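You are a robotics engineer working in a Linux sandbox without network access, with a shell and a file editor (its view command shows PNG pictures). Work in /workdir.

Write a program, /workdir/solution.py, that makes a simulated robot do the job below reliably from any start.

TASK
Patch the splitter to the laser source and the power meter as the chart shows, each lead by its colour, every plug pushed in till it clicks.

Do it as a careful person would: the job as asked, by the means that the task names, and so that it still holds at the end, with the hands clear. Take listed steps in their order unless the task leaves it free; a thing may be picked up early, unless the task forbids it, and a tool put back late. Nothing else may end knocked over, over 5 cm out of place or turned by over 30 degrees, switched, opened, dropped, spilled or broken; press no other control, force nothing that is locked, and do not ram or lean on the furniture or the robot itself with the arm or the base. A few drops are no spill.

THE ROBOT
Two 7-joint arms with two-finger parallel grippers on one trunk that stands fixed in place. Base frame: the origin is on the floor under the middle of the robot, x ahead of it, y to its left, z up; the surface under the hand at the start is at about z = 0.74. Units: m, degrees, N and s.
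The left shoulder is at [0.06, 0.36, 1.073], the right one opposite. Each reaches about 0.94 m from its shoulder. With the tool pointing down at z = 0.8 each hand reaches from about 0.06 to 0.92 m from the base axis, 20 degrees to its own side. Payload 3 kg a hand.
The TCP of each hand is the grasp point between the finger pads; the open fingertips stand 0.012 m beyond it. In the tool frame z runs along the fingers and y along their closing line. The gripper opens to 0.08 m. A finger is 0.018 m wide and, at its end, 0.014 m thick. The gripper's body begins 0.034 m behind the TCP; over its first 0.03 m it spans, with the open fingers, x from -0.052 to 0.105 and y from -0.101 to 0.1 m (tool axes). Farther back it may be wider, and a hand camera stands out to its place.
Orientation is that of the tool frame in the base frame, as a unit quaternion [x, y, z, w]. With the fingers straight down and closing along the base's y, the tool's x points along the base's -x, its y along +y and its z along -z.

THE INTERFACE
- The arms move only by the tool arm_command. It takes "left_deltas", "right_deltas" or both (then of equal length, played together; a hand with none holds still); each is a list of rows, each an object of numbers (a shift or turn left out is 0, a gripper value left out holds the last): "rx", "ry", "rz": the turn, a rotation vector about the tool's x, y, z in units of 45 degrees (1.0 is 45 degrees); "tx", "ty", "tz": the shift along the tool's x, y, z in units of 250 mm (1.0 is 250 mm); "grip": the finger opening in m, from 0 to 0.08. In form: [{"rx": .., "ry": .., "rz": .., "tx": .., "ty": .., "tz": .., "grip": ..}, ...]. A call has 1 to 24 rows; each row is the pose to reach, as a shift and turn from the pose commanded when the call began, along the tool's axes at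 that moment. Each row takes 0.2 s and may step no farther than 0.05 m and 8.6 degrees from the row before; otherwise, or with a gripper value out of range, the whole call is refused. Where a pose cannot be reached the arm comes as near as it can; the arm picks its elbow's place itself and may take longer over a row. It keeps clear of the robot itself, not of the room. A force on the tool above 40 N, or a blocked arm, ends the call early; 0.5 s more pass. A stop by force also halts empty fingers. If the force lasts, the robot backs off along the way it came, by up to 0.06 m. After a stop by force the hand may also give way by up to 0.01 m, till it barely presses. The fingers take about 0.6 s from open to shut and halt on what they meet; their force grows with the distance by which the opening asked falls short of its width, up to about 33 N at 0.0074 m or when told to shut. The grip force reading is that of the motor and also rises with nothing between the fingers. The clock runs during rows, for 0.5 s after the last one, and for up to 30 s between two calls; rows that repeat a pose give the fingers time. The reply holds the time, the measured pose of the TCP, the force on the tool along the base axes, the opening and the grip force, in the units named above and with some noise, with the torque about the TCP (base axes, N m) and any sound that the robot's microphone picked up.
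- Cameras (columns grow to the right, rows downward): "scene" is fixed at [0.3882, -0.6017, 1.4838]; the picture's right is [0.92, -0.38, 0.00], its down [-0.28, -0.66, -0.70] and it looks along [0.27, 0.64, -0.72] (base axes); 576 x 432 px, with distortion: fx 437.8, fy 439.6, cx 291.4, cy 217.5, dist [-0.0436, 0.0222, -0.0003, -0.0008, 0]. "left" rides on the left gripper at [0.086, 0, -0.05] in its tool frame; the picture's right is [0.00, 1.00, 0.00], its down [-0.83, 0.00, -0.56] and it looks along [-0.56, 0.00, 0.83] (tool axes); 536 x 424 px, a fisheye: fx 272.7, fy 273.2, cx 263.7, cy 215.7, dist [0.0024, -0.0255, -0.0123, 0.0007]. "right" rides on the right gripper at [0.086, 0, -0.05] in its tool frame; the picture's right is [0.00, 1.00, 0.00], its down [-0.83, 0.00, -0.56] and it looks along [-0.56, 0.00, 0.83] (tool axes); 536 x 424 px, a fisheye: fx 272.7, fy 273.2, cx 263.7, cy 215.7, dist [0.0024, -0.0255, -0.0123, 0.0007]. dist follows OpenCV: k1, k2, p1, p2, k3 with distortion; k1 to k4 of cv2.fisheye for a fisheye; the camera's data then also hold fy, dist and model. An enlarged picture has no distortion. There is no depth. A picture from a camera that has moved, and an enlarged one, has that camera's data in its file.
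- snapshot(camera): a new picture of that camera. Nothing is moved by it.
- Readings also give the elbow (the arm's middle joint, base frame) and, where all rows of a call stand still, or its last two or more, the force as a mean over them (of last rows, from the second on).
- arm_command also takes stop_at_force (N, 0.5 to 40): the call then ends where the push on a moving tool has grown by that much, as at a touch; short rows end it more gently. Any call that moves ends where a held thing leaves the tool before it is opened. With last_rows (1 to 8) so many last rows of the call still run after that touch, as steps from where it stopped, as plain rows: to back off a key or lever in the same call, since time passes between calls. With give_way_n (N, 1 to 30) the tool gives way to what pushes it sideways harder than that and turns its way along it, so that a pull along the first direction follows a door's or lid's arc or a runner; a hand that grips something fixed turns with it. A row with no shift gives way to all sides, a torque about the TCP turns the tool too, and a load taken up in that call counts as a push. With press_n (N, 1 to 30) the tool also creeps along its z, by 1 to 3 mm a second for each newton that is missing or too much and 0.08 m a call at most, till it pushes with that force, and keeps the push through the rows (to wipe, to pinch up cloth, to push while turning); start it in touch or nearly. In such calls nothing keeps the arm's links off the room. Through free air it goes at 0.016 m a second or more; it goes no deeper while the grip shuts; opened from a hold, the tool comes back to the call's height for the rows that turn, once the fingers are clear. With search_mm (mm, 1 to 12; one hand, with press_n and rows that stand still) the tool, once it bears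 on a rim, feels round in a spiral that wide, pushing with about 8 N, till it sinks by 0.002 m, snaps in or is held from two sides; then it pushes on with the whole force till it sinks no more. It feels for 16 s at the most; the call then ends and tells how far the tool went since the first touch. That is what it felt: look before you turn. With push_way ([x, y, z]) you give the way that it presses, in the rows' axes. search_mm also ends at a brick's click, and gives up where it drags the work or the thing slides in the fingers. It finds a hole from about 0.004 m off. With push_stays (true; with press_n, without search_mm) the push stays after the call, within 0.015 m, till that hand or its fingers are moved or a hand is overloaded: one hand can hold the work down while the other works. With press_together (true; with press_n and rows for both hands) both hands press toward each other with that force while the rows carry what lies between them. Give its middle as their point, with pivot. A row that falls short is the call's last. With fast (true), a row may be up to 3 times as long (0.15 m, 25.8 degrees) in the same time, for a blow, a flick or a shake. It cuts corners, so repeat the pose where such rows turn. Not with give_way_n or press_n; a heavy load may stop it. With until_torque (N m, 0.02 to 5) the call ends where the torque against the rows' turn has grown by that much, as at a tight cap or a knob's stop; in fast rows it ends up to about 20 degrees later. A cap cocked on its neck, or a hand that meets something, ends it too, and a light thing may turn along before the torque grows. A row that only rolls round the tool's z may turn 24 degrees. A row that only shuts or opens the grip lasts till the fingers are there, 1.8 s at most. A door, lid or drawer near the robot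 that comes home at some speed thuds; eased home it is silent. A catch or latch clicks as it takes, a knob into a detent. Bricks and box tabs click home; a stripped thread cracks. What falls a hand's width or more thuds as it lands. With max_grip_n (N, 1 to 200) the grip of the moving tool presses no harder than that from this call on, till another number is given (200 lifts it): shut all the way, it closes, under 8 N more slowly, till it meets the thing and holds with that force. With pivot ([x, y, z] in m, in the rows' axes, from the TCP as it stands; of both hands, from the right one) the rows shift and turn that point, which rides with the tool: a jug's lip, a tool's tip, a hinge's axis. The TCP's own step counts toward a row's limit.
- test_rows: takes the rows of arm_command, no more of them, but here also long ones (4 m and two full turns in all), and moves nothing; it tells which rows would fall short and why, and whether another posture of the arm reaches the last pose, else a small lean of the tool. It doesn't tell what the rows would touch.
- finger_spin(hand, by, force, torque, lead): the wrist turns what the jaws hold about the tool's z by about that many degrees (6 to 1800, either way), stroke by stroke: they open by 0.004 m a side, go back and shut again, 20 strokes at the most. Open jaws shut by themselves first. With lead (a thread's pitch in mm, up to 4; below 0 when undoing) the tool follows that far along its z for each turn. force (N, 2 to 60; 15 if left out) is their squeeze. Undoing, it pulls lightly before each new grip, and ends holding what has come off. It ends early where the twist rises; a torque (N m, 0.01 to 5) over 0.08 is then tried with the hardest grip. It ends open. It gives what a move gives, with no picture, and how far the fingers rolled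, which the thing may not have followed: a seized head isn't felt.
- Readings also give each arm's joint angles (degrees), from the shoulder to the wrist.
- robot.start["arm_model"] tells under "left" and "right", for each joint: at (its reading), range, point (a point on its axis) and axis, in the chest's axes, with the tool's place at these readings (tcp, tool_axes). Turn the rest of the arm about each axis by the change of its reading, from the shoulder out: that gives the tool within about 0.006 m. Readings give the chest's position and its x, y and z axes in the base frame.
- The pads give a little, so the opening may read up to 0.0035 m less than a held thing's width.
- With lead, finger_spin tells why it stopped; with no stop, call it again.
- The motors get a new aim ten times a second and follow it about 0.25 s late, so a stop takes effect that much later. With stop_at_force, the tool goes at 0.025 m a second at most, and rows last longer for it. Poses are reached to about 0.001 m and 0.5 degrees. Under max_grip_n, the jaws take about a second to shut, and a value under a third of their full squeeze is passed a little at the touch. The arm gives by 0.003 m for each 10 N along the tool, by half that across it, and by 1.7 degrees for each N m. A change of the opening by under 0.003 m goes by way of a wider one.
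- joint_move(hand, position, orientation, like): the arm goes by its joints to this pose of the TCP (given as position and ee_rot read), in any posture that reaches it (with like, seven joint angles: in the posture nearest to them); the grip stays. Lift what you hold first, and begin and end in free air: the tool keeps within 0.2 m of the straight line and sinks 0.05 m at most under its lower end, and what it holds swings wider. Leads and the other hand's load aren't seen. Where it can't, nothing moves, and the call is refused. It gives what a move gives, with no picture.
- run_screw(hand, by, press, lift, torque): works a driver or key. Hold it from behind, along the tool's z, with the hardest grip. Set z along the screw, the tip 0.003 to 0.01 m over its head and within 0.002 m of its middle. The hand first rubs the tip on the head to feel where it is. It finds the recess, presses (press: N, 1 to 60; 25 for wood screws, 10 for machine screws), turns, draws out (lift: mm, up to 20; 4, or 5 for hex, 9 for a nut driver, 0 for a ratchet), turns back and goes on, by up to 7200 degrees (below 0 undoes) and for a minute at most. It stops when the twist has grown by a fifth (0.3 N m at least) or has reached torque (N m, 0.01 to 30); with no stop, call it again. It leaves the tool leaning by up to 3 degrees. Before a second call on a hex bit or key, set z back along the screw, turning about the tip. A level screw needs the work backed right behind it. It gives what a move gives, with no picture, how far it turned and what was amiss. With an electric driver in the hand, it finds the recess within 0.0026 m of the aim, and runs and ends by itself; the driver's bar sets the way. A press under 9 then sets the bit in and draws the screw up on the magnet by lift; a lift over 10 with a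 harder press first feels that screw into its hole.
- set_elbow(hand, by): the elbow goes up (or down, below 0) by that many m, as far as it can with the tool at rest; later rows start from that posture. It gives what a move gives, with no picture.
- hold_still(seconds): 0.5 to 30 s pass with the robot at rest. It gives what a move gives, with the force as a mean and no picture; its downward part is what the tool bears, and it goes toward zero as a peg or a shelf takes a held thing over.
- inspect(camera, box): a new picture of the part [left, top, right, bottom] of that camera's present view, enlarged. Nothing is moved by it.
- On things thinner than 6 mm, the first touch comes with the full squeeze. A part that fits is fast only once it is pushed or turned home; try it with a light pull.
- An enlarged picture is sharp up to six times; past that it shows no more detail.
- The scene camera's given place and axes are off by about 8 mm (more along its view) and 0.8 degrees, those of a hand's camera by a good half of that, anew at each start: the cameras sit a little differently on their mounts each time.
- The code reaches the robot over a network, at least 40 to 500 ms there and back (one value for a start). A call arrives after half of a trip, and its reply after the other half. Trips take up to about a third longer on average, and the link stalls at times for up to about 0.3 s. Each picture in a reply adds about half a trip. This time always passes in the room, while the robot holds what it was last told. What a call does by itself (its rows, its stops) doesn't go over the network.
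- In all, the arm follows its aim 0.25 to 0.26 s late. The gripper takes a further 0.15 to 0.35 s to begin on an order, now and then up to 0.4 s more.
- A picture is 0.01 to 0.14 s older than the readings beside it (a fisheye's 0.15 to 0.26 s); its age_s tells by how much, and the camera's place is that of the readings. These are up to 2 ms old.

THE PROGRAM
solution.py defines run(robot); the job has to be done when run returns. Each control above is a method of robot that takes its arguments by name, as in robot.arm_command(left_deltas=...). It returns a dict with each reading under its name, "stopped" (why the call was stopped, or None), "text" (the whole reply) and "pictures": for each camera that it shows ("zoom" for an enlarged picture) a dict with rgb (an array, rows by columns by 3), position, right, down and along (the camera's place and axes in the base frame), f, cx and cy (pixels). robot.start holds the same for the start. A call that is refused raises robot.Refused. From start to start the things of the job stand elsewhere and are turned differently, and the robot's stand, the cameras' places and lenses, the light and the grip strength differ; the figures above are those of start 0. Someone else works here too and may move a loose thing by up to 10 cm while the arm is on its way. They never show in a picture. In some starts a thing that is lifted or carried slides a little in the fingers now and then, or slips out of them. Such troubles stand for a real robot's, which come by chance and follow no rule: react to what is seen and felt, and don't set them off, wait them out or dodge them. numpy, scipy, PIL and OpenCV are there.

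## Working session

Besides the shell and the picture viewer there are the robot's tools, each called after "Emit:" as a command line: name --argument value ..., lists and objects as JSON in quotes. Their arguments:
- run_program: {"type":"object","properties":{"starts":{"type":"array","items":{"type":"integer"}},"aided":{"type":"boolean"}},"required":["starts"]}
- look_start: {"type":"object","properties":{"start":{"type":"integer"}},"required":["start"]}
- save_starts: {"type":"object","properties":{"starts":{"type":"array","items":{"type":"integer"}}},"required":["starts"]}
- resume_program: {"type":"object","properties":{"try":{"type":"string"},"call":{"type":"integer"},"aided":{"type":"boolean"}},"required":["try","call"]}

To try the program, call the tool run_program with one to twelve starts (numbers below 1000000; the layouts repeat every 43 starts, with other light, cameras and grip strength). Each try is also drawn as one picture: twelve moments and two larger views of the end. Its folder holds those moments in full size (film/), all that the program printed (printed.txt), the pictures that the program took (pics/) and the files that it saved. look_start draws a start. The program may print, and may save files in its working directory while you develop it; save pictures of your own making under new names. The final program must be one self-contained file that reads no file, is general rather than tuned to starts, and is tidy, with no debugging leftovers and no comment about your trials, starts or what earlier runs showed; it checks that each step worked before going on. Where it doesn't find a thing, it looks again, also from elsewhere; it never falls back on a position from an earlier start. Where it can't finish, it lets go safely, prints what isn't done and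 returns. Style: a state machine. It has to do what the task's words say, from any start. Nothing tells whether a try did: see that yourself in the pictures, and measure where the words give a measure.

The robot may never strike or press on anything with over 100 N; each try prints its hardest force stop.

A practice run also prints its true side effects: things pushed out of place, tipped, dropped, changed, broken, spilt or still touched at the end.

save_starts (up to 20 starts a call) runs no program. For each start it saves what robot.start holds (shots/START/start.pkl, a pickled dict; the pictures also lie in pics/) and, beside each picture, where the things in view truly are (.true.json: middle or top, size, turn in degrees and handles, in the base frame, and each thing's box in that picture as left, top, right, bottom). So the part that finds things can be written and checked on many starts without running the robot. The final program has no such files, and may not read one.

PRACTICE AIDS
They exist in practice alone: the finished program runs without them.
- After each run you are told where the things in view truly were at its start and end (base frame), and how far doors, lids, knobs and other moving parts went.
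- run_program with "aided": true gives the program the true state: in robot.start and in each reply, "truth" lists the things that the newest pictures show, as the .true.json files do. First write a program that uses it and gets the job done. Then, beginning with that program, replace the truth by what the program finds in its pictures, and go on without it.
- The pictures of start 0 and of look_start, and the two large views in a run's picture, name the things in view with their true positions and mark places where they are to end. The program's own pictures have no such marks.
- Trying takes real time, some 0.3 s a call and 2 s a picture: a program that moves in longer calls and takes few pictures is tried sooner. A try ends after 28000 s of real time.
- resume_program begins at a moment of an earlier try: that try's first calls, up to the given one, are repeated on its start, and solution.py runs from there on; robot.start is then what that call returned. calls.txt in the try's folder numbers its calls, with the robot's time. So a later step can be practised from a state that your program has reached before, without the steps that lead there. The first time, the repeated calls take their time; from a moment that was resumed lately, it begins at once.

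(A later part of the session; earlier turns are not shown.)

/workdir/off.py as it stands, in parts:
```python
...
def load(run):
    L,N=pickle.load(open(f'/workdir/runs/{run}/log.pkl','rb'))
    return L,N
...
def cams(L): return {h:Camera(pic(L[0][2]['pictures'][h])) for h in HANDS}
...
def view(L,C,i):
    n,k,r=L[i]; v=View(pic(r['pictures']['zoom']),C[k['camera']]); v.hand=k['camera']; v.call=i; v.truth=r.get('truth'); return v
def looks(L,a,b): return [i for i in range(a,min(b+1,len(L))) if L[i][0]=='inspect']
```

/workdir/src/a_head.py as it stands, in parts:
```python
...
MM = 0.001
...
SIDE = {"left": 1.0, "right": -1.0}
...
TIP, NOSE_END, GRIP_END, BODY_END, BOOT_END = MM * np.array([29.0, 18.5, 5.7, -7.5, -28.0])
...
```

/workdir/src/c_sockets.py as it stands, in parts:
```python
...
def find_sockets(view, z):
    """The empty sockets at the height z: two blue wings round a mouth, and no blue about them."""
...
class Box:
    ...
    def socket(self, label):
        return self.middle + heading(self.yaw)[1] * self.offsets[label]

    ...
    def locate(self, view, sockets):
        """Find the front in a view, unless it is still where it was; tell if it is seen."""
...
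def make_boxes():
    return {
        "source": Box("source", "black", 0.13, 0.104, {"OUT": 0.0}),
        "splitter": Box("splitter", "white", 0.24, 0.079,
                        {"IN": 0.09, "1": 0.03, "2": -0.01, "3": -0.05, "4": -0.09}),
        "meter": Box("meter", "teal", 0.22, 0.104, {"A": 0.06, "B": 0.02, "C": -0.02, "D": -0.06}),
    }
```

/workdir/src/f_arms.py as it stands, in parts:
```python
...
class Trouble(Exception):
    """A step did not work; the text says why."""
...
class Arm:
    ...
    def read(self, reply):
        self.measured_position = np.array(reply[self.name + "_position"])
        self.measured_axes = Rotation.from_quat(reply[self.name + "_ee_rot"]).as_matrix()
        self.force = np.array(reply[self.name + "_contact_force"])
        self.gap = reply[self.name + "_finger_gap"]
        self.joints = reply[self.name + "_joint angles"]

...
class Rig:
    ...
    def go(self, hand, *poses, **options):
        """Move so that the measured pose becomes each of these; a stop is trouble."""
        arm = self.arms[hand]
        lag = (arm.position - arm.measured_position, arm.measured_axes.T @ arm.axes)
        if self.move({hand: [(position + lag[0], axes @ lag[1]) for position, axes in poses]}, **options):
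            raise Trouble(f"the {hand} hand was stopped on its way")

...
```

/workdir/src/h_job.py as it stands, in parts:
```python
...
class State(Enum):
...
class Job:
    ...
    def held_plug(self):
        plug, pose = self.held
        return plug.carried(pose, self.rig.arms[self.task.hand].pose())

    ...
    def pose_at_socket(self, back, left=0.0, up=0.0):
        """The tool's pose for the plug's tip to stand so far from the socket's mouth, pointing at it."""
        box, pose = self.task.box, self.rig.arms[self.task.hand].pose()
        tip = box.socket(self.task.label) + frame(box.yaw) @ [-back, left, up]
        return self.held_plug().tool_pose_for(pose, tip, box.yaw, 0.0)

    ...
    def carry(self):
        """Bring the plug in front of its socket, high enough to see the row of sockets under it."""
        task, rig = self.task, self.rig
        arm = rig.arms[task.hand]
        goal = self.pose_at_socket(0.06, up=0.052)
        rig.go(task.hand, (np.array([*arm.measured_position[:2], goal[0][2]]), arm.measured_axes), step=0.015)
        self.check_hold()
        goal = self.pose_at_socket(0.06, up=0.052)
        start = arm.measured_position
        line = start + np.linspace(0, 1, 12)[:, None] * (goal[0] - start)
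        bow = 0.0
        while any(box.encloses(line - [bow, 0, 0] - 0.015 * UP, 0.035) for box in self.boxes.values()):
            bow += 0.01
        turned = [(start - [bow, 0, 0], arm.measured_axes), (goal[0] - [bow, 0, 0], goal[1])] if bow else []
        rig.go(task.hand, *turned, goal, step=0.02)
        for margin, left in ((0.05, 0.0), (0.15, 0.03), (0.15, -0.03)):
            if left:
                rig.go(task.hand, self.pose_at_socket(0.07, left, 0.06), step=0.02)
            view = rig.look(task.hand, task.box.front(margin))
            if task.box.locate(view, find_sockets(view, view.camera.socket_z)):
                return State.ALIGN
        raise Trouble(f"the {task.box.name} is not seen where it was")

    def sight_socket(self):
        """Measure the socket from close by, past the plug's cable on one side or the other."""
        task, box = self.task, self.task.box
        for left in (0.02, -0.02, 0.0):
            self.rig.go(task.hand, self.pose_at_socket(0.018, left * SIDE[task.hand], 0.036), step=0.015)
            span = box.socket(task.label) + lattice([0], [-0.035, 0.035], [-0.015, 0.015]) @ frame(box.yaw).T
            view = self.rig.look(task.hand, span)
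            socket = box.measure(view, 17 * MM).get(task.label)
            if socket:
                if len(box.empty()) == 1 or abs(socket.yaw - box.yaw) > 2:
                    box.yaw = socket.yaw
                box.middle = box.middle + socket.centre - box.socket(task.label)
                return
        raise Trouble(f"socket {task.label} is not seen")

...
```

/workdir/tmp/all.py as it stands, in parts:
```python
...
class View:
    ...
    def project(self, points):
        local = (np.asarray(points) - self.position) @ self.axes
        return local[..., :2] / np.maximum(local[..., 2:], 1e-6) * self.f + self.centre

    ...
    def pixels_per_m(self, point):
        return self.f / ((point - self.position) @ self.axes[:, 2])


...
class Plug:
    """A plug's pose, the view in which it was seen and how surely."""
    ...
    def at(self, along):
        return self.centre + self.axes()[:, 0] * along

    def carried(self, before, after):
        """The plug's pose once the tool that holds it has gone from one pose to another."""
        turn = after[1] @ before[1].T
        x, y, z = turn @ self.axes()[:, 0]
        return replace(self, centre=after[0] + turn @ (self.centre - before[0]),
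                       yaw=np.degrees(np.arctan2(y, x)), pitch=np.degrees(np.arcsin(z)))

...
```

View /workdir/tmp/q10.png

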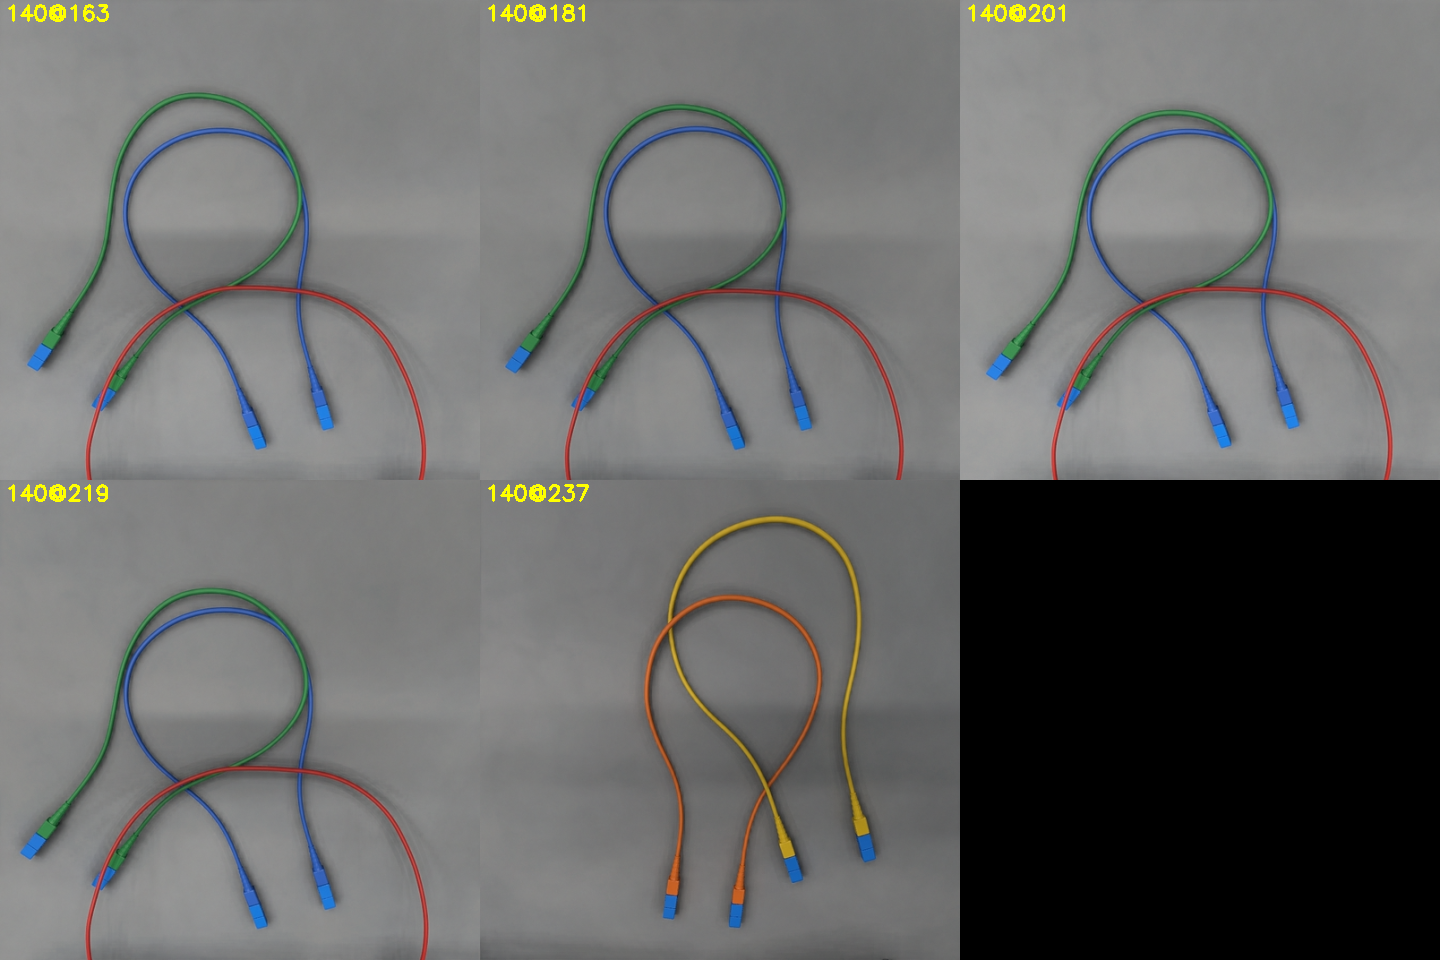

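```bash
cd /workdir && cp -r src tmp/src_v24 && python3 - <<'E'
p='src/h_job.py'; s=open(p).read()
def sub(a,b):
    global s
    assert s.count(a)==1,a
    s=s.replace(a,b)
sub('''            if task.box.locate(view, find_sockets(view, view.camera.socket_z)):
                return State.ALIGN
        raise Trouble(f"the {task.box.name} is not seen where it was")
''','''            if task.box.locate(view, self.sockets_past_plug(view)):
                return State.ALIGN
        raise Trouble(f"the {task.box.name} is not seen where it was")

    def sockets_past_plug(self, view):
        """The sockets in a view, less the held plug's blue front, which may look like one."""
        plug = self.held_plug()
        front = view.project([plug.at(along) for along in np.linspace(GRIP_END, TIP, 6)])
        reach = 6 * MM * view.pixels_per_m(plug.centre)
        return [socket for socket in find_sockets(view, view.camera.socket_z)
                if np.linalg.norm(front - view.project(socket.centre), axis=1).min() > reach]
''')
sub('''            self.rig.go(task.hand, self.pose_at_socket(0.018, left * SIDE[task.hand], 0.036), step=0.015)
''','''            pose = self.pose_at_socket(0.018, left * SIDE[task.hand], 0.036)
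            self.rig.go(task.hand, pose, step=0.015, stop_at_force=8)
''')
open(p,'w').write(s)
E
cat > q46.py <<'E'
from off import *
import os
from multiprocessing import Pool
def one(run):
    L,N=load(run); out=[]; tot=0; firsts=Counter()
    for j,n in enumerate(N):
        if n['kind']=='state' and n['name']=='carry':
            nxt=next((m for m in N[j+1:] if m['kind']=='state'),None)
            held=next((m for m in N[j+1:] if m['kind']=='held' and m['call']<=nxt['call']),None)
            if not held: continue
            task=[m for m in N[:j+1] if m['kind']=='task'][-1]; h=task['hand']
            _,_,C,B=(L,N,cams(L),make_boxes())
            for k,(m,y,p) in n['boxes'].items(): b=B[k]; b.middle,b.yaw,b.plugged=m,y,dict(p)
            for hh,(e,z) in n['cams'].items(): C[hh].error,C[hh].socket_z=e,z
            def pose(i):
                while h+'_position' not in L[i][2]: i-=1
                return np.array(L[i][2][h+'_position']),Rotation.from_quat(L[i][2][h+'_ee_rot']).as_matrix()
            P=held['plug']; p0=Plug(P['colour'],P['centre'],P['yaw'],P['pitch'])
            ls=looks(L,held['call']+1,nxt['call'])
            box=next(b for b in B.values() if task['label'] in b.offsets)
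            firsts[(box.name,len(ls))]+=1
            for i in ls:
                v=view(L,C,i); plug=p0.carried(pose(held['call']),pose(i))
                front=v.project([plug.at(a) for a in np.linspace(GRIP_END,TIP,6)]); ppm=v.pixels_per_m(plug.centre)
                for s in find_sockets(v,v.camera.socket_z):
                    d=np.linalg.norm(front-v.project(s.centre),axis=1).min()/ppm/MM
                    true=min(np.linalg.norm(s.centre-b.socket(l)) for b in B.values() for l in b.offsets)<0.015
                    out.append((run,i,true,round(d,1),s.face,box.name))
    return out,firsts
if __name__=='__main__':
    runs=[r for r in sorted(os.listdir('runs')) if r[:3] in sys.argv[1:]]
    with Pool(6) as p: R=p.map(one,runs)
    O=[o for r in R for o in r[0]]
    print(sum((r[1] for r in R),Counter()))
    print('true',len([o for o in O if o[2]]),'min d',sorted(o[3] for o in O if o[2])[:8])
    F=[o for o in O if not o[2]]
    print('false',len(F),'dropped',sum(o[3]<=6 for o in F),'max d dropped',max([o[3] for o in F if o[3]<=6],default=0))
    for o in F:
        if o[3]>6: print(o)
E
nproc; time python3 q46.py 028 029
```

```text
2
Counter({('splitter', 1): 122, ('meter', 1): 98, ('source', 1): 22, ('source', 2): 3, ('meter', 0): 1})
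true 709 min d [np.float64(8.6), np.float64(11.6), np.float64(11.7), np.float64(12.2), np.float64(12.6), np.float64(12.6), np.float64(12.8), np.float64(12.9)]
false 33 dropped 10 max d dropped 2.1
('028_start106', 89, np.False_, np.float64(12.4), 'white', 'splitter')
('028_start106', 259, np.False_, np.float64(17.1), 'black', 'meter')
('028_start111', 88, np.False_, np.float64(15.7), 'black', 'splitter')
('028_start111', 173, np.False_, np.float64(18.0), 'black', 'meter')
('028_start111', 295, np.False_, np.float64(16.6), 'black', 'meter')
('028_start113', 159, np.False_, np.float64(17.0), 'black', 'meter')
('028_start89', 142, np.False_, np.float64(13.5), 'teal', 'meter')
('028_start89', 161, np.False_, np.float64(25.6), 'teal', 'meter')
('028_start90', 157, np.False_, np.float64(19.8), 'black', 'meter')
('028_start96', 116, np.False_, np.float64(11.9), 'white', 'splitter')
('029_start135', 212, np.False_, np.float64(17.2), 'black', 'meter')
('029_start135', 387, np.False_, np.float64(18.4), 'black', 'meter')
('029_start135', 651, np.False_, np.float64(123.2), 'teal', 'splitter')
('029_start136', 93, np.False_, np.float64(13.9), 'teal', 'meter')
('029_start136', 148, np.False_, np.float64(14.4), 'white', 'splitter')
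('029_start136', 336, np.False_, np.float64(19.9), 'black', 'meter')
('029_start136', 388, np.False_, np.float64(15.2), 'white', 'splitter')
('029_start138', 88, np.False_, np.float64(12.4), 'white', 'splitter')
('029_start147', 171, np.False_, np.float64(19.7), 'black', 'meter')
('029_start149', 89, np.False_, np.float64(13.6), 'white', 'splitter')
('029_start149', 261, np.False_, np.float64(19.3), 'black', 'meter')
('029_start152', 168, np.False_, np.float64(14.7), 'black', 'meter')
('029_start160', 96, np.False_, np.float64(17.4), 'black', 'meter')
real	0m48.244s
user	1m26.853s
sys	0m7.198s
```

```bash
cd /workdir && python3 - <<'E'
p='src/h_job.py'; s=open(p).read()
def sub(a,b):
    global s
    assert s.count(a)==1,a
    s=s.replace(a,b)
sub('''less the held plug's blue front, which may look like one.''','''less the held plug's blue parts, which may look like one.''')
sub('''        front = view.project([plug.at(along) for along in np.linspace(GRIP_END, TIP, 6)])''',
'''        axis = view.project([plug.at(along) for along in np.linspace(BOOT_END, TIP, 20)])''')
sub("np.linalg.norm(front - view.project(socket.centre)","np.linalg.norm(axis - view.project(socket.centre)")
open(p,'w').write(s)
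E
sed -i 's/np.linspace(GRIP_END,TIP,6)/np.linspace(BOOT_END,TIP,20)/; s/Pool(6)/Pool(2)/' q46.py
sed -i "s/    F=\[o for o in O if not o\[2\]\]/    print('true dropped',Counter(o[5] for o in O if o[2] and o[3]<=6))\n    F=[o for o in O if not o[2]]/" q46.py; python3 q46.py 028 029
```

```text
Counter({('splitter', 1): 122, ('meter', 1): 98, ('source', 1): 22, ('source', 2): 3, ('meter', 0): 1})
true 709 min d [np.float64(0.3), np.float64(0.5), np.float64(0.5), np.float64(0.6), np.float64(0.6), np.float64(0.7), np.float64(0.9), np.float64(1.0)]
true dropped Counter({'splitter': 55, 'meter': 21, 'source': 14})
false 33 dropped 18 max d dropped 6.0
('028_start106', 259, np.False_, np.float64(7.8), 'black', 'meter')
('028_start111', 88, np.False_, np.float64(8.0), 'black', 'splitter')
('028_start111', 173, np.False_, np.float64(10.4), 'black', 'meter')
('028_start111', 295, np.False_, np.float64(8.8), 'black', 'meter')
('028_start113', 159, np.False_, np.float64(9.6), 'black', 'meter')
('028_start89', 161, np.False_, np.float64(19.8), 'teal', 'meter')
('028_start90', 157, np.False_, np.float64(11.3), 'black', 'meter')
('029_start135', 212, np.False_, np.float64(8.2), 'black', 'meter')
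('029_start135', 387, np.False_, np.float64(9.6), 'black', 'meter')
('029_start135', 651, np.False_, np.float64(123.1), 'teal', 'splitter')
('029_start136', 336, np.False_, np.float64(11.5), 'black', 'meter')
('029_start147', 171, np.False_, np.float64(11.5), 'black', 'meter')
('029_start149', 261, np.False_, np.float64(10.4), 'black', 'meter')
('029_start152', 168, np.False_, np.float64(8.3), 'black', 'meter')
('029_start160', 96, np.False_, np.float64(7.8), 'black', 'meter')
```

```bash
cd /workdir && python3 - <<'E'
p='src/h_job.py'; s=open(p).read()
def sub(a,b):
    global s
    assert s.count(a)==1,a
    s=s.replace(a,b)
sub('''less the held plug's blue parts, which may look like one.''','''less the held plug's blue front, which may look like one.''')
sub('''        axis = view.project([plug.at(along) for along in np.linspace(BOOT_END, TIP, 20)])''',
'''        front = view.project([plug.at(along) for along in np.linspace(GRIP_END, TIP, 6)])''')
sub("np.linalg.norm(axis - view.project(socket.centre)","np.linalg.norm(front - view.project(socket.centre)")
sub('''        goal = self.pose_at_socket(0.06, up=0.052)
        rig.go(task.hand, (np''','''        aside = 0.025 * SIDE[task.hand] * (len(task.box.offsets) == 1)  # the boot would hide a lone socket
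        goal = self.pose_at_socket(0.06, aside, 0.052)
        rig.go(task.hand, (np''')
sub('''        goal = self.pose_at_socket(0.06, up=0.052)
        start =''','''        goal = self.pose_at_socket(0.06, aside, 0.052)
        start =''')
open(p,'w').write(s)
E
grep -n "def carry" -A36 src/h_job.py; cat src/*.py dev.py > solution.py && python3 -c "import ast;ast.parse(open('solution.py').read())"; awk 'length>115' src/*.py
```

```text
458:    def carry(self):
459-        """Bring the plug in front of its socket, high enough to see the row of sockets under it."""
460-        task, rig = self.task, self.rig
461-        arm = rig.arms[task.hand]
462-        aside = 0.025 * SIDE[task.hand] * (len(task.box.offsets) == 1)  # the boot would hide a lone socket
463-        goal = self.pose_at_socket(0.06, aside, 0.052)
464-        rig.go(task.hand, (np.array([*arm.measured_position[:2], goal[0][2]]), arm.measured_axes), step=0.015)
465-        self.check_hold()
466-        goal = self.pose_at_socket(0.06, aside, 0.052)
467-        start = arm.measured_position
468-        line = start + np.linspace(0, 1, 12)[:, None] * (goal[0] - start)
469-        bow = 0.0
470-        while any(box.encloses(line - [bow, 0, 0] - 0.015 * UP, 0.035) for box in self.boxes.values()):
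471-            bow += 0.01
472-        turned = [(start - [bow, 0, 0], arm.measured_axes), (goal[0] - [bow, 0, 0], goal[1])] if bow else []
473-        rig.go(task.hand, *turned, goal, step=0.02)
474-        for margin, left in ((0.05, 0.0), (0.15, 0.03), (0.15, -0.03)):
475-            if left:
476-                rig.go(task.hand, self.pose_at_socket(0.07, left, 0.06), step=0.02)
477-            view = rig.look(task.hand, task.box.front(margin))
478-            if task.box.locate(view, self.sockets_past_plug(view)):
479-                return State.ALIGN
480-        raise Trouble(f"the {task.box.name} is not seen where it was")
481-
482-    def sockets_past_plug(self, view):
483-        """The sockets in a view, less the held plug's blue front, which may look like one."""
484-        plug = self.held_plug()
485-        front = view.project([plug.at(along) for along in np.linspace(GRIP_END, TIP, 6)])
486-        reach = 6 * MM * view.pixels_per_m(plug.centre)
487-        return [socket for socket in find_sockets(view, view.camera.socket_z)
488-                if np.linalg.norm(front - view.project(socket.centre), axis=1).min() > reach]
489-
490-    def sight_socket(self):
491-        """Measure the socket from close by, past the plug's cable on one side or the other."""
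492-        task, box = self.task, self.task.box
493-        for left in (0.02, -0.02, 0.0):
494-            pose = self.pose_at_socket(0.018, left * SIDE[task.hand], 0.036)
```

Emit:
run_program --starts '[136,200,201,202,203,204,205,206,207,208,209,210]'

```text
start 136: the program ran to its end; ended at 1076 s after 653 calls; force stops 0; side effects: none; picture: runs/030_start136/film.png
truly, at the start (base frame, m): yellow test lead middle [0.583, 0.194, 0.742]; yellow plug middle [0.709, 0.225, 0.744], turned -89.0 degrees; yellow plug middle [0.71, 0.169, 0.744], turned -89.0 degrees; blue test lead middle [0.575, -0.164, 0.742]; blue plug middle [0.693, -0.215, 0.744], turned -126.0 degrees; blue plug middle [0.66, -0.261, 0.744], turned -126.0 degrees; orange test lead middle [0.523, 0.003, 0.743]; orange plug middle [0.653, 0.029, 0.744], turned -93.0 degrees; orange plug middle [0.645, -0.03, 0.744], turned -88.0 degrees; green test lead middle [0.544, -0.444, 0.742]; green plug middle [0.665, -0.398, 0.744], turned -82.0 degrees; green plug middle [0.673, -0.454, 0.744], turned -82.0 degrees; red test lead middle [0.538, -0.106, 0.743]; red plug middle [0.666, -0.093, 0.744], turned -96.0 degrees; red plug middle [0.661, -0.148, 0.744], turned -96.0 degrees; laser source middle [0.851, 0.152, 0.792], turned -87.0 degrees
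truly, at the end (base frame, m): yellow test lead middle [0.644, 0.099, 0.76]; yellow plug middle [0.767, 0.148, 0.782], turned -87.0 degrees; yellow plug middle [0.771, 0.039, 0.782], turned -92.0 degrees; blue test lead middle [0.648, -0.136, 0.759]; blue plug middle [0.769, -0.022, 0.782], turned -91.0 degrees; blue plug middle [0.759, -0.26, 0.782], turned -92.0 degrees; orange test lead middle [0.649, -0.176, 0.761]; orange plug middle [0.77, -0.062, 0.782], turned -91.0 degrees; orange plug middle [0.76, -0.3, 0.782], turned -91.0 degrees; green test lead middle [0.646, -0.219, 0.761]; green plug middle [0.767, -0.101, 0.782], turned -91.0 degrees; green plug middle [0.757, -0.339, 0.782], turned -92.0 degrees; red test lead middle [0.647, -0.259, 0.759]; red plug middle [0.766, -0.141, 0.782], turned -91.0 degrees; red plug middle [0.759, -0.38, 0.782], turned -92.0 degrees; power meter middle [0.844, -0.322, 0.792], turned -91.0 degrees
All five leads are patched; every plug clicked and is seen to be home.
began 05:26:10 real 1373 cpu 108 calls 653

start 200: the program ran to its end; ended at 1167 s after 675 calls; force stops 0; side effects: none; picture: runs/030_start200/film.png
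truly, at the start (base frame, m): yellow test lead middle [0.593, 0.341, 0.742]; yellow plug middle [0.711, 0.394, 0.744], turned -78.0 degrees; yellow plug middle [0.723, 0.34, 0.744], turned -78.0 degrees; blue test lead middle [0.556, -0.02, 0.742]; blue plug middle [0.681, -0.051, 0.744], turned -116.0 degrees; blue plug middle [0.657, -0.101, 0.744], turned -116.0 degrees; orange test lead middle [0.558, 0.154, 0.742]; orange plug middle [0.686, 0.171, 0.744], turned -95.0 degrees; orange plug middle [0.681, 0.115, 0.744], turned -95.0 degrees; green test lead middle [0.523, -0.287, 0.742]; green plug middle [0.65, -0.262, 0.744], turned -91.0 degrees; green plug middle [0.649, -0.318, 0.744], turned -91.0 degrees; red test lead middle [0.535, 0.028, 0.742]; red plug middle [0.66, 0.06, 0.744], turned -88.0 degrees; red plug middle [0.661, 0.004, 0.744], turned -88.0 degrees; power meter middle [0.846, -0.159, 0.792], turned -84.0 degrees
truly, at the end (base frame, m): yellow test lead middle [0.635, 0.259, 0.76]; yellow plug middle [0.756, 0.314, 0.782], turned -90.0 degrees; yellow plug middle [0.762, 0.196, 0.782], turned -88.0 degrees; blue test lead middle [0.646, 0.011, 0.759]; blue plug middle [0.763, 0.136, 0.782], turned -87.0 degrees; blue plug middle [0.756, -0.108, 0.782], turned -85.0 degrees; orange test lead middle [0.647, -0.03, 0.761]; orange plug middle [0.764, 0.096, 0.782], turned -87.0 degrees; orange plug middle [0.759, -0.148, 0.782], turned -84.0 degrees; green test lead middle [0.65, -0.072, 0.761]; green plug middle [0.768, 0.056, 0.782], turned -87.0 degrees; green plug middle [0.763, -0.188, 0.782], turned -84.0 degrees; red test lead middle [0.653, -0.111, 0.759]; red plug middle [0.768, 0.016, 0.782], turned -87.0 degrees; red plug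 middle [0.767, -0.227, 0.782], turned -85.0 degrees; laser source middle [0.841, 0.314, 0.792], turned -90.0 degrees
All five leads are patched; every plug clicked and is seen to be home.
began 05:25:43 real 1441 cpu 108 calls 675

start 201: the program ran to its end; ended at 1312 s after 762 calls; force stops 0; side effects: none; picture: runs/030_start201/film.png
truly, at the start (base frame, m): yellow test lead middle [0.521, 0.185, 0.742]; yellow plug middle [0.637, 0.241, 0.744], turned -77.0 degrees; yellow plug middle [0.65, 0.187, 0.744], turned -77.0 degrees; blue test lead middle [0.592, -0.161, 0.742]; blue plug middle [0.718, -0.172, 0.744], turned -105.0 degrees; blue plug middle [0.707, -0.223, 0.744], turned -107.0 degrees; orange test lead middle [0.596, -0.044, 0.742]; orange plug middle [0.685, 0.05, 0.744], turned -56.0 degrees; orange plug middle [0.717, 0.003, 0.744], turned -56.0 degrees; green test lead middle [0.502, -0.273, 0.742]; green plug middle [0.618, -0.329, 0.744], turned -128.0 degrees; green plug middle [0.584, -0.373, 0.744], turned -128.0 degrees; red test lead middle [0.568, -0.083, 0.744]; red plug middle [0.718, -0.069, 0.744], turned -85.0 degrees; red plug middle [0.627, -0.029, 0.745], turned -37.0 degrees; laser source middle [0.843, 0.205, 0.792], turned -88.0 degrees
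truly, at the end (base frame, m): yellow test lead middle [0.644, 0.144, 0.76]; yellow plug middle [0.758, 0.201, 0.782], turned -88.0 degrees; yellow plug middle [0.778, 0.085, 0.782], turned -90.0 degrees; blue test lead middle [0.653, -0.081, 0.759]; blue plug middle [0.776, 0.025, 0.782], turned -90.0 degrees; blue plug middle [0.765, -0.2, 0.782], turned -91.0 degrees; orange test lead middle [0.654, -0.125, 0.761]; orange plug middle [0.779, -0.015, 0.782], turned -90.0 degrees; orange plug middle [0.764, -0.24, 0.782], turned -91.0 degrees; green test lead middle [0.652, -0.167, 0.761]; green plug middle [0.777, -0.055, 0.782], turned -90.0 degrees; green plug middle [0.763, -0.28, 0.782], turned -90.0 degrees; red test lead middle [0.675, -0.207, 0.77]; red plug middle [0.764, -0.32, 0.782], turned -91.0 degrees; red plug middle [0.779, -0.095, 0.782], turned -89.0 degrees; laser source middle [0.843, 0.205, 0.792], turned -88.0 degrees
LIFT: the red lead can't be taken by its loop
LIFT: the red lead can't be taken by its loop
PICK: the right hand was stopped on its way
CARRY: no red plug is seen between the fingers
All five leads are patched; every plug clicked and is seen to be home.
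began 05:25:15 real 1602 cpu 135 calls 762

start 202: the program ran to its end; ended at 1235 s after 664 calls; force stops 0; side effects: none; picture: runs/030_start202/film.png
truly, at the start (base frame, m): yellow test lead middle [0.527, 0.234, 0.742]; yellow plug middle [0.656, 0.241, 0.744], turned -100.0 degrees; yellow plug middle [0.647, 0.185, 0.744], turned -100.0 degrees; blue test lead middle [0.569, -0.139, 0.742]; blue plug middle [0.694, -0.172, 0.744], turned -117.0 degrees; blue plug middle [0.668, -0.222, 0.744], turned -117.0 degrees; orange test lead middle [0.567, 0.016, 0.742]; orange plug middle [0.665, 0.102, 0.744], turned -62.0 degrees; orange plug middle [0.691, 0.052, 0.744], turned -62.0 degrees; green test lead middle [0.536, -0.396, 0.742]; green plug middle [0.661, -0.361, 0.744], turned -87.0 degrees; green plug middle [0.664, -0.417, 0.744], turned -87.0 degrees; red test lead middle [0.561, -0.072, 0.744]; red plug middle [0.679, -0.038, 0.744], turned -82.0 degrees; red plug middle [0.693, -0.084, 0.744], turned -85.0 degrees; power meter middle [0.862, -0.27, 0.792], turned -90.0 degrees
truly, at the end (base frame, m): yellow test lead middle [0.626, 0.151, 0.76]; yellow plug middle [0.752, 0.214, 0.782], turned -82.0 degrees; yellow plug middle [0.75, 0.083, 0.782], turned -92.0 degrees; blue test lead middle [0.646, -0.101, 0.76]; blue plug middle [0.748, 0.023, 0.782], turned -91.0 degrees; blue plug middle [0.776, -0.21, 0.782], turned -90.0 degrees; orange test lead middle [0.645, -0.136, 0.76]; orange plug middle [0.745, -0.017, 0.782], turned -91.0 degrees; orange plug middle [0.777, -0.25, 0.782], turned -90.0 degrees; green test lead middle [0.645, -0.179, 0.761]; green plug middle [0.745, -0.057, 0.783], turned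 -91.0 degrees; green plug middle [0.777, -0.29, 0.782], turned -90.0 degrees; red test lead middle [0.645, -0.218, 0.758]; red plug middle [0.745, -0.097, 0.782], turned -91.0 degrees; red plug middle [0.776, -0.33, 0.782], turned -90.0 degrees; laser source middle [0.836, 0.225, 0.792], turned -82.0 degrees
All five leads are patched; every plug clicked and is seen to be home.
began 05:25:42 real 1479 cpu 108 calls 664

start 203: the program ran to its end; ended at 1083 s after 679 calls; force stops 0; side effects: none; picture: runs/030_start203/film.png
truly, at the start (base frame, m): yellow test lead middle [0.538, 0.188, 0.742]; yellow plug middle [0.662, 0.225, 0.744], turned -86.0 degrees; yellow plug middle [0.666, 0.169, 0.744], turned -86.0 degrees; blue test lead middle [0.58, -0.211, 0.743]; blue plug middle [0.726, -0.219, 0.744], turned -97.0 degrees; blue plug middle [0.678, -0.252, 0.744], turned -99.0 degrees; orange test lead middle [0.582, -0.027, 0.742]; orange plug middle [0.703, 0.015, 0.744], turned -83.0 degrees; orange plug middle [0.71, -0.04, 0.744], turned -83.0 degrees; green test lead middle [0.529, -0.447, 0.742]; green plug middle [0.628, -0.365, 0.744], turned -63.0 degrees; green plug middle [0.654, -0.415, 0.744], turned -63.0 degrees; red test lead middle [0.564, -0.154, 0.742]; red plug middle [0.676, -0.091, 0.744], turned -74.0 degrees; red plug middle [0.692, -0.145, 0.744], turned -74.0 degrees; laser source middle [0.836, 0.146, 0.792], turned -89.0 degrees
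truly, at the end (base frame, m): yellow test lead middle [0.639, 0.083, 0.76]; yellow plug middle [0.751, 0.145, 0.782], turned -89.0 degrees; yellow plug middle [0.776, 0.033, 0.782], turned -95.0 degrees; blue test lead middle [0.648, -0.138, 0.759]; blue plug middle [0.771, -0.028, 0.782], turned -94.0 degrees; blue plug middle [0.758, -0.259, 0.782], turned -93.0 degrees; orange test lead middle [0.646, -0.178, 0.761]; orange plug middle [0.77, -0.068, 0.782], turned -94.0 degrees; orange plug middle [0.756, -0.299, 0.782], turned -93.0 degrees; green test lead middle [0.642, -0.221, 0.762]; green plug middle [0.767, -0.107, 0.782], turned -94.0 degrees; green plug middle [0.753, -0.339, 0.782], turned -93.0 degrees; red test lead middle [0.641, -0.255, 0.759]; red plug middle [0.762, -0.147, 0.782], turned -94.0 degrees; red plug middle [0.752, -0.379, 0.782], turned -93.0 degrees; power meter middle [0.84, -0.324, 0.792], turned -93.0 degrees
All five leads are patched; every plug clicked and is seen to be home.
began 05:25:42 real 1392 cpu 107 calls 679

start 204: the program ran to its end; ended at 1196 s after 655 calls; force stops 1, the hardest at 40 N; side effects: none; picture: runs/030_start204/film.png
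truly, at the start (base frame, m): yellow test lead middle [0.588, 0.284, 0.742]; yellow plug middle [0.703, 0.226, 0.744], turned -129.0 degrees; yellow plug middle [0.668, 0.183, 0.744], turned -129.0 degrees; blue test lead middle [0.578, -0.248, 0.742]; blue plug middle [0.689, -0.183, 0.744], turned -72.0 degrees; blue plug middle [0.706, -0.236, 0.744], turned -72.0 degrees; orange test lead middle [0.599, 0.13, 0.742]; orange plug middle [0.728, 0.124, 0.744], turned -105.0 degrees; orange plug middle [0.714, 0.07, 0.744], turned -105.0 degrees; green test lead middle [0.624, -0.487, 0.742]; green plug middle [0.717, -0.396, 0.744], turned -58.0 degrees; green plug middle [0.746, -0.444, 0.744], turned -58.0 degrees; red test lead middle [0.556, -0.023, 0.742]; red plug middle [0.685, -0.011, 0.744], turned -98.0 degrees; red plug middle [0.677, -0.067, 0.744], turned -98.0 degrees; laser source middle [0.841, 0.2, 0.792], turned -92.0 degrees
truly, at the end (base frame, m): yellow test lead middle [0.635, 0.139, 0.76]; yellow plug middle [0.757, 0.203, 0.782], turned -92.0 degrees; yellow plug middle [0.761, 0.068, 0.782], turned -87.0 degrees; blue test lead middle [0.636, -0.103, 0.76]; blue plug middle [0.764, 0.008, 0.782], turned -87.0 degrees; blue plug middle [0.747, -0.212, 0.782], turned -92.0 degrees; orange test lead middle [0.636, -0.139, 0.761]; orange plug middle [0.765, -0.032, 0.782], turned -87.0 degrees; orange plug middle [0.747, -0.252, 0.782], turned -92.0 degrees; green test lead middle [0.637, -0.181, 0.762]; green plug middle [0.768, -0.072, 0.782], turned -87.0 degrees; green plug middle [0.745, -0.292, 0.782], turned -92.0 degrees; red test lead middle [0.637, -0.217, 0.759]; red plug middle [0.769, -0.111, 0.782], turned -87.0 degrees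; red plug middle [0.742, -0.332, 0.782], turned -92.0 degrees; power meter middle [0.83, -0.275, 0.792], turned -93.0 degrees
All five leads are patched; every plug clicked and is seen to be home.
began 05:26:15 real 1404 cpu 111 calls 655

start 205: the program ran to its end; ended at 1145 s after 655 calls; force stops 0; side effects: none; picture: runs/030_start205/film.png
truly, at the start (base frame, m): yellow test lead middle [0.554, 0.322, 0.742]; yellow plug middle [0.677, 0.362, 0.744], turned -85.0 degrees; yellow plug middle [0.682, 0.306, 0.744], turned -85.0 degrees; blue test lead middle [0.57, -0.16, 0.742]; blue plug middle [0.675, -0.083, 0.744], turned -66.0 degrees; blue plug middle [0.697, -0.135, 0.744], turned -66.0 degrees; orange test lead middle [0.551, 0.176, 0.742]; orange plug middle [0.68, 0.185, 0.744], turned -98.0 degrees; orange plug middle [0.672, 0.129, 0.744], turned -97.0 degrees; green test lead middle [0.513, -0.253, 0.742]; green plug middle [0.636, -0.213, 0.744], turned -85.0 degrees; green plug middle [0.641, -0.269, 0.744], turned -85.0 degrees; red test lead middle [0.606, 0.094, 0.742]; red plug middle [0.729, 0.054, 0.744], turned -121.0 degrees; red plug middle [0.7, 0.007, 0.744], turned -121.0 degrees; laser source middle [0.853, 0.317, 0.792], turned -92.0 degrees
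truly, at the end (base frame, m): yellow test lead middle [0.649, 0.263, 0.76]; yellow plug middle [0.77, 0.32, 0.782], turned -92.0 degrees; yellow plug middle [0.776, 0.189, 0.782], turned -93.0 degrees; blue test lead middle [0.651, 0.014, 0.759]; blue plug middle [0.773, 0.129, 0.782], turned -93.0 degrees; blue plug middle [0.76, -0.108, 0.782], turned -87.0 degrees; orange test lead middle [0.651, -0.028, 0.76]; orange plug middle [0.771, 0.089, 0.782], turned -93.0 degrees; orange plug middle [0.761, -0.148, 0.782], turned -87.0 degrees; green test lead middle [0.65, -0.068, 0.761]; green plug middle [0.768, 0.049, 0.782], turned -93.0 degrees; green plug middle [0.764, -0.188, 0.782], turned -87.0 degrees; red test lead middle [0.653, -0.11, 0.759]; red plug middle [0.769, 0.008, 0.782], turned -92.0 degrees; red plug middle [0.766, -0.227, 0.782], turned -87.0 degrees; laser source middle [0.853, 0.317, 0.792], turned -92.0 degrees
All five leads are patched; every plug clicked and is seen to be home.
began 05:26:13 real 1422 cpu 105 calls 655

start 206: the program ran to its end; ended at 1519 s after 864 calls; force stops 0; side effects: none; picture: runs/030_start206/film.png
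truly, at the start (base frame, m): yellow test lead middle [0.522, 0.173, 0.742]; yellow plug middle [0.627, 0.249, 0.744], turned -67.0 degrees; yellow plug middle [0.649, 0.197, 0.744], turned -67.0 degrees; blue test lead middle [0.603, -0.165, 0.742]; blue plug middle [0.731, -0.148, 0.744], turned -95.0 degrees; blue plug middle [0.726, -0.204, 0.744], turned -95.0 degrees; orange test lead middle [0.533, -0.036, 0.743]; orange plug middle [0.63, 0.048, 0.744], turned -61.0 degrees; orange plug middle [0.657, -0.001, 0.744], turned -61.0 degrees; green test lead middle [0.573, -0.358, 0.742]; green plug middle [0.685, -0.293, 0.744], turned -73.0 degrees; green plug middle [0.701, -0.347, 0.744], turned -73.0 degrees; red test lead middle [0.57, -0.079, 0.742]; red plug middle [0.697, -0.057, 0.744], turned -92.0 degrees; red plug middle [0.696, -0.112, 0.744], turned -93.0 degrees; laser source middle [0.851, 0.214, 0.792], turned -86.0 degrees
truly, at the end (base frame, m): yellow test lead middle [0.648, 0.148, 0.761]; yellow plug middle [0.768, 0.207, 0.782], turned -86.0 degrees; yellow plug middle [0.778, 0.085, 0.782], turned -91.0 degrees; blue test lead middle [0.679, -0.089, 0.767]; blue plug middle [0.777, 0.025, 0.782], turned 90.0 degrees; blue plug middle [0.761, -0.208, 0.782], turned 94.0 degrees; orange test lead middle [0.656, -0.129, 0.759]; orange plug middle [0.777, -0.015, 0.782], turned -90.0 degrees; orange plug middle [0.766, -0.248, 0.782], turned -86.0 degrees; green test lead middle [0.656, -0.171, 0.761]; green plug middle [0.777, -0.055, 0.782], turned -90.0 degrees; green plug middle [0.768, -0.288, 0.782], turned -85.0 degrees; red test lead middle [0.658, -0.209, 0.759]; red plug middle [0.776, -0.095, 0.782], turned -90.0 degrees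; red plug middle [0.77, -0.327, 0.782], turned -86.0 degrees; laser source middle [0.851, 0.214, 0.792], turned -86.0 degrees
LIFT: the red lead can't be taken by its loop
PICK: the red plug is no longer where it was
PICK: the orange plug is no longer where it was
PICK: the orange plug is no longer where it was
PICK: the orange plug is no longer where it was
PICK: the orange plug is no longer where it was
PICK: the orange plug is no longer where it was
LIFT: the blue lead can't be taken by its loop
LIFT: the blue lead can't be taken by its loop
CHOOSE: no blue plug is seen where a hand can take it
PICK: the blue plug is no longer where it was
PICK: the green plug is no longer where it was
All five leads are patched; every plug clicked and is seen to be home.
began 05:25:15 real 1813 cpu 168 calls 864

start 207: the program ran to its end; ended at 996 s after 647 calls; force stops 0; side effects: none; picture: runs/030_start207/film.png
truly, at the start (base frame, m): yellow test lead middle [0.578, 0.285, 0.742]; yellow plug middle [0.66, 0.385, 0.744], turned -52.0 degrees; yellow plug middle [0.694, 0.341, 0.744], turned -52.0 degrees; blue test lead middle [0.586, -0.111, 0.742]; blue plug middle [0.715, -0.116, 0.744], turned -104.0 degrees; blue plug middle [0.701, -0.17, 0.744], turned -104.0 degrees; orange test lead middle [0.573, 0.148, 0.742]; orange plug middle [0.701, 0.165, 0.744], turned -95.0 degrees; orange plug middle [0.696, 0.109, 0.744], turned -95.0 degrees; green test lead middle [0.583, -0.32, 0.742]; green plug middle [0.683, -0.238, 0.744], turned -63.0 degrees; green plug middle [0.708, -0.288, 0.744], turned -63.0 degrees; red test lead middle [0.584, -0.039, 0.742]; red plug middle [0.71, -0.01, 0.744], turned -89.0 degrees; red plug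 middle [0.711, -0.065, 0.744], turned -90.0 degrees; power meter middle [0.847, -0.163, 0.792], turned -85.0 degrees
truly, at the end (base frame, m): yellow test lead middle [0.644, 0.247, 0.76]; yellow plug middle [0.777, 0.302, 0.782], turned -90.0 degrees; yellow plug middle [0.758, 0.177, 0.782], turned -86.0 degrees; blue test lead middle [0.642, -0.004, 0.759]; blue plug middle [0.761, 0.117, 0.782], turned -86.0 degrees; blue plug middle [0.757, -0.111, 0.782], turned -85.0 degrees; orange test lead middle [0.645, -0.042, 0.761]; orange plug middle [0.763, 0.077, 0.782], turned -86.0 degrees; orange plug middle [0.763, -0.151, 0.782], turned -85.0 degrees; green test lead middle [0.648, -0.085, 0.761]; green plug middle [0.768, 0.037, 0.782], turned -86.0 degrees; green plug middle [0.764, -0.191, 0.782], turned -85.0 degrees; red test lead middle [0.653, -0.123, 0.759]; red plug middle [0.769, -0.003, 0.782], turned -86.0 degrees; red plug middle [0.77, -0.231, 0.782], turned -85.0 degrees; laser source middle [0.863, 0.301, 0.792], turned -90.0 degrees
All five leads are patched; every plug clicked and is seen to be home.
began 05:26:16 real 1339 cpu 109 calls 647

start 208: the program ran to its end; ended at 1184 s after 668 calls; force stops 0; side effects: none; picture: runs/030_start208/film.png
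truly, at the start (base frame, m): yellow test lead middle [0.52, 0.243, 0.742]; yellow plug middle [0.649, 0.251, 0.744], turned -99.0 degrees; yellow plug middle [0.64, 0.195, 0.744], turned -99.0 degrees; blue test lead middle [0.567, -0.272, 0.742]; blue plug middle [0.682, -0.214, 0.744], turned -75.0 degrees; blue plug middle [0.696, -0.268, 0.744], turned -76.0 degrees; orange test lead middle [0.589, 0.116, 0.742]; orange plug middle [0.716, 0.091, 0.744], turned -114.0 degrees; orange plug middle [0.693, 0.04, 0.744], turned -114.0 degrees; green test lead middle [0.575, -0.364, 0.742]; green plug middle [0.704, -0.361, 0.744], turned -101.0 degrees; green plug middle [0.693, -0.416, 0.744], turned -101.0 degrees; red test lead middle [0.575, -0.134, 0.742]; red plug middle [0.658, -0.035, 0.744], turned -53.0 degrees; red plug middle [0.692, -0.079, 0.744], turned -53.0 degrees; power meter middle [0.862, -0.27, 0.792], turned -90.0 degrees
truly, at the end (base frame, m): yellow test lead middle [0.632, 0.136, 0.76]; yellow plug middle [0.744, 0.204, 0.782], turned -85.0 degrees; yellow plug middle [0.769, 0.091, 0.782], turned -92.0 degrees; blue test lead middle [0.656, -0.088, 0.76]; blue plug middle [0.768, 0.031, 0.782], turned -92.0 degrees; blue plug middle [0.777, -0.21, 0.782], turned -90.0 degrees; orange test lead middle [0.655, -0.129, 0.761]; orange plug middle [0.765, -0.009, 0.782], turned -91.0 degrees; orange plug middle [0.776, -0.25, 0.782], turned -90.0 degrees; green test lead middle [0.655, -0.171, 0.762]; green plug middle [0.764, -0.049, 0.782], turned -92.0 degrees; green plug middle [0.778, -0.29, 0.782], turned -90.0 degrees; red test lead middle [0.655, -0.21, 0.758]; red plug middle [0.763, -0.089, 0.782], turned -92.0 degrees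; red plug middle [0.777, -0.33, 0.782], turned -90.0 degrees; laser source middle [0.828, 0.211, 0.792], turned -85.0 degrees
All five leads are patched; every plug clicked and is seen to be home.
began 05:25:45 real 1465 cpu 111 calls 668

start 209: the program ran to its end; ended at 1148 s after 673 calls; force stops 0; side effects: none; picture: runs/030_start209/film.png
truly, at the start (base frame, m): yellow test lead middle [0.571, 0.348, 0.742]; yellow plug middle [0.7, 0.349, 0.744], turned -102.0 degrees; yellow plug middle [0.688, 0.295, 0.744], turned -102.0 degrees; blue test lead middle [0.477, -0.162, 0.742]; blue plug middle [0.621, -0.104, 0.744], turned -78.0 degrees; blue plug middle [0.583, -0.235, 0.744], turned -104.0 degrees; orange test lead middle [0.611, 0.009, 0.743]; orange plug middle [0.704, 0.099, 0.744], turned -59.0 degrees; orange plug middle [0.733, 0.051, 0.744], turned -59.0 degrees; green test lead middle [0.544, -0.291, 0.742]; green plug middle [0.677, -0.315, 0.744], turned -105.0 degrees; green plug middle [0.647, -0.357, 0.744], turned -111.0 degrees; red test lead middle [0.581, -0.107, 0.742]; red plug middle [0.702, -0.06, 0.744], turned -81.0 degrees; red plug middle [0.709, -0.115, 0.744], turned -82.0 degrees; power meter middle [0.857, -0.224, 0.792], turned -89.0 degrees
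truly, at the end (base frame, m): yellow test lead middle [0.654, 0.205, 0.76]; yellow plug middle [0.779, 0.26, 0.782], turned -90.0 degrees; yellow plug middle [0.778, 0.136, 0.782], turned -91.0 degrees; blue test lead middle [0.659, -0.047, 0.759]; blue plug middle [0.777, 0.075, 0.782], turned -89.0 degrees; blue plug middle [0.773, -0.166, 0.782], turned -89.0 degrees; orange test lead middle [0.659, -0.085, 0.76]; orange plug middle [0.778, 0.035, 0.782], turned -89.0 degrees; orange plug middle [0.771, -0.206, 0.782], turned -89.0 degrees; green test lead middle [0.66, -0.128, 0.762]; green plug middle [0.778, -0.004, 0.782], turned -90.0 degrees; green plug middle [0.775, -0.246, 0.782], turned -89.0 degrees; red test lead middle [0.66, -0.164, 0.759]; red plug middle [0.778, -0.044, 0.782], turned -90.0 degrees; red plug middle [0.773, -0.286, 0.782], turned -89.0 degrees; laser source middle [0.862, 0.26, 0.792], turned -90.0 degrees
All five leads are patched; every plug clicked and is seen to be home.
began 05:25:17 real 1484 cpu 106 calls 673

start 210: the program ran to its end; ended at 1139 s after 663 calls; force stops 0; side effects: none; picture: runs/030_start210/film.png
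truly, at the start (base frame, m): yellow test lead middle [0.54, 0.354, 0.742]; yellow plug middle [0.669, 0.34, 0.744], turned -109.0 degrees; yellow plug middle [0.651, 0.287, 0.744], turned -109.0 degrees; blue test lead middle [0.589, -0.206, 0.742]; blue plug middle [0.697, -0.134, 0.744], turned -69.0 degrees; blue plug middle [0.717, -0.187, 0.744], turned -69.0 degrees; orange test lead middle [0.589, 0.085, 0.742]; orange plug middle [0.688, 0.167, 0.744], turned -62.0 degrees; orange plug middle [0.714, 0.117, 0.744], turned -62.0 degrees; green test lead middle [0.561, -0.289, 0.743]; green plug middle [0.68, -0.237, 0.744], turned -79.0 degrees; green plug middle [0.691, -0.293, 0.744], turned -79.0 degrees; red test lead middle [0.552, 0.019, 0.742]; red plug middle [0.677, 0.051, 0.744], turned -88.0 degrees; red plug middle [0.679, -0.005, 0.744], turned -88.0 degrees; power meter middle [0.831, -0.164, 0.792], turned -88.0 degrees
truly, at the end (base frame, m): yellow test lead middle [0.651, 0.258, 0.76]; yellow plug middle [0.779, 0.31, 0.782], turned -90.0 degrees; yellow plug middle [0.772, 0.184, 0.782], turned -94.0 degrees; blue test lead middle [0.639, 0.013, 0.759]; blue plug middle [0.766, 0.124, 0.782], turned -94.0 degrees; blue plug middle [0.743, -0.108, 0.781], turned -88.0 degrees; orange test lead middle [0.64, -0.027, 0.76]; orange plug middle [0.765, 0.084, 0.782], turned -94.0 degrees; orange plug middle [0.746, -0.147, 0.782], turned -88.0 degrees; green test lead middle [0.637, -0.067, 0.761]; green plug middle [0.76, 0.044, 0.782], turned -94.0 degrees; green plug middle [0.747, -0.188, 0.782], turned -88.0 degrees; red test lead middle [0.636, -0.112, 0.759]; red plug middle [0.757, 0.005, 0.782], turned -94.0 degrees; red plug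 middle [0.747, -0.227, 0.782], turned -88.0 degrees; laser source middle [0.862, 0.31, 0.792], turned -90.0 degrees
All five leads are patched; every plug clicked and is seen to be home.
began 05:25:15 real 1455 cpu 104 calls 663
```

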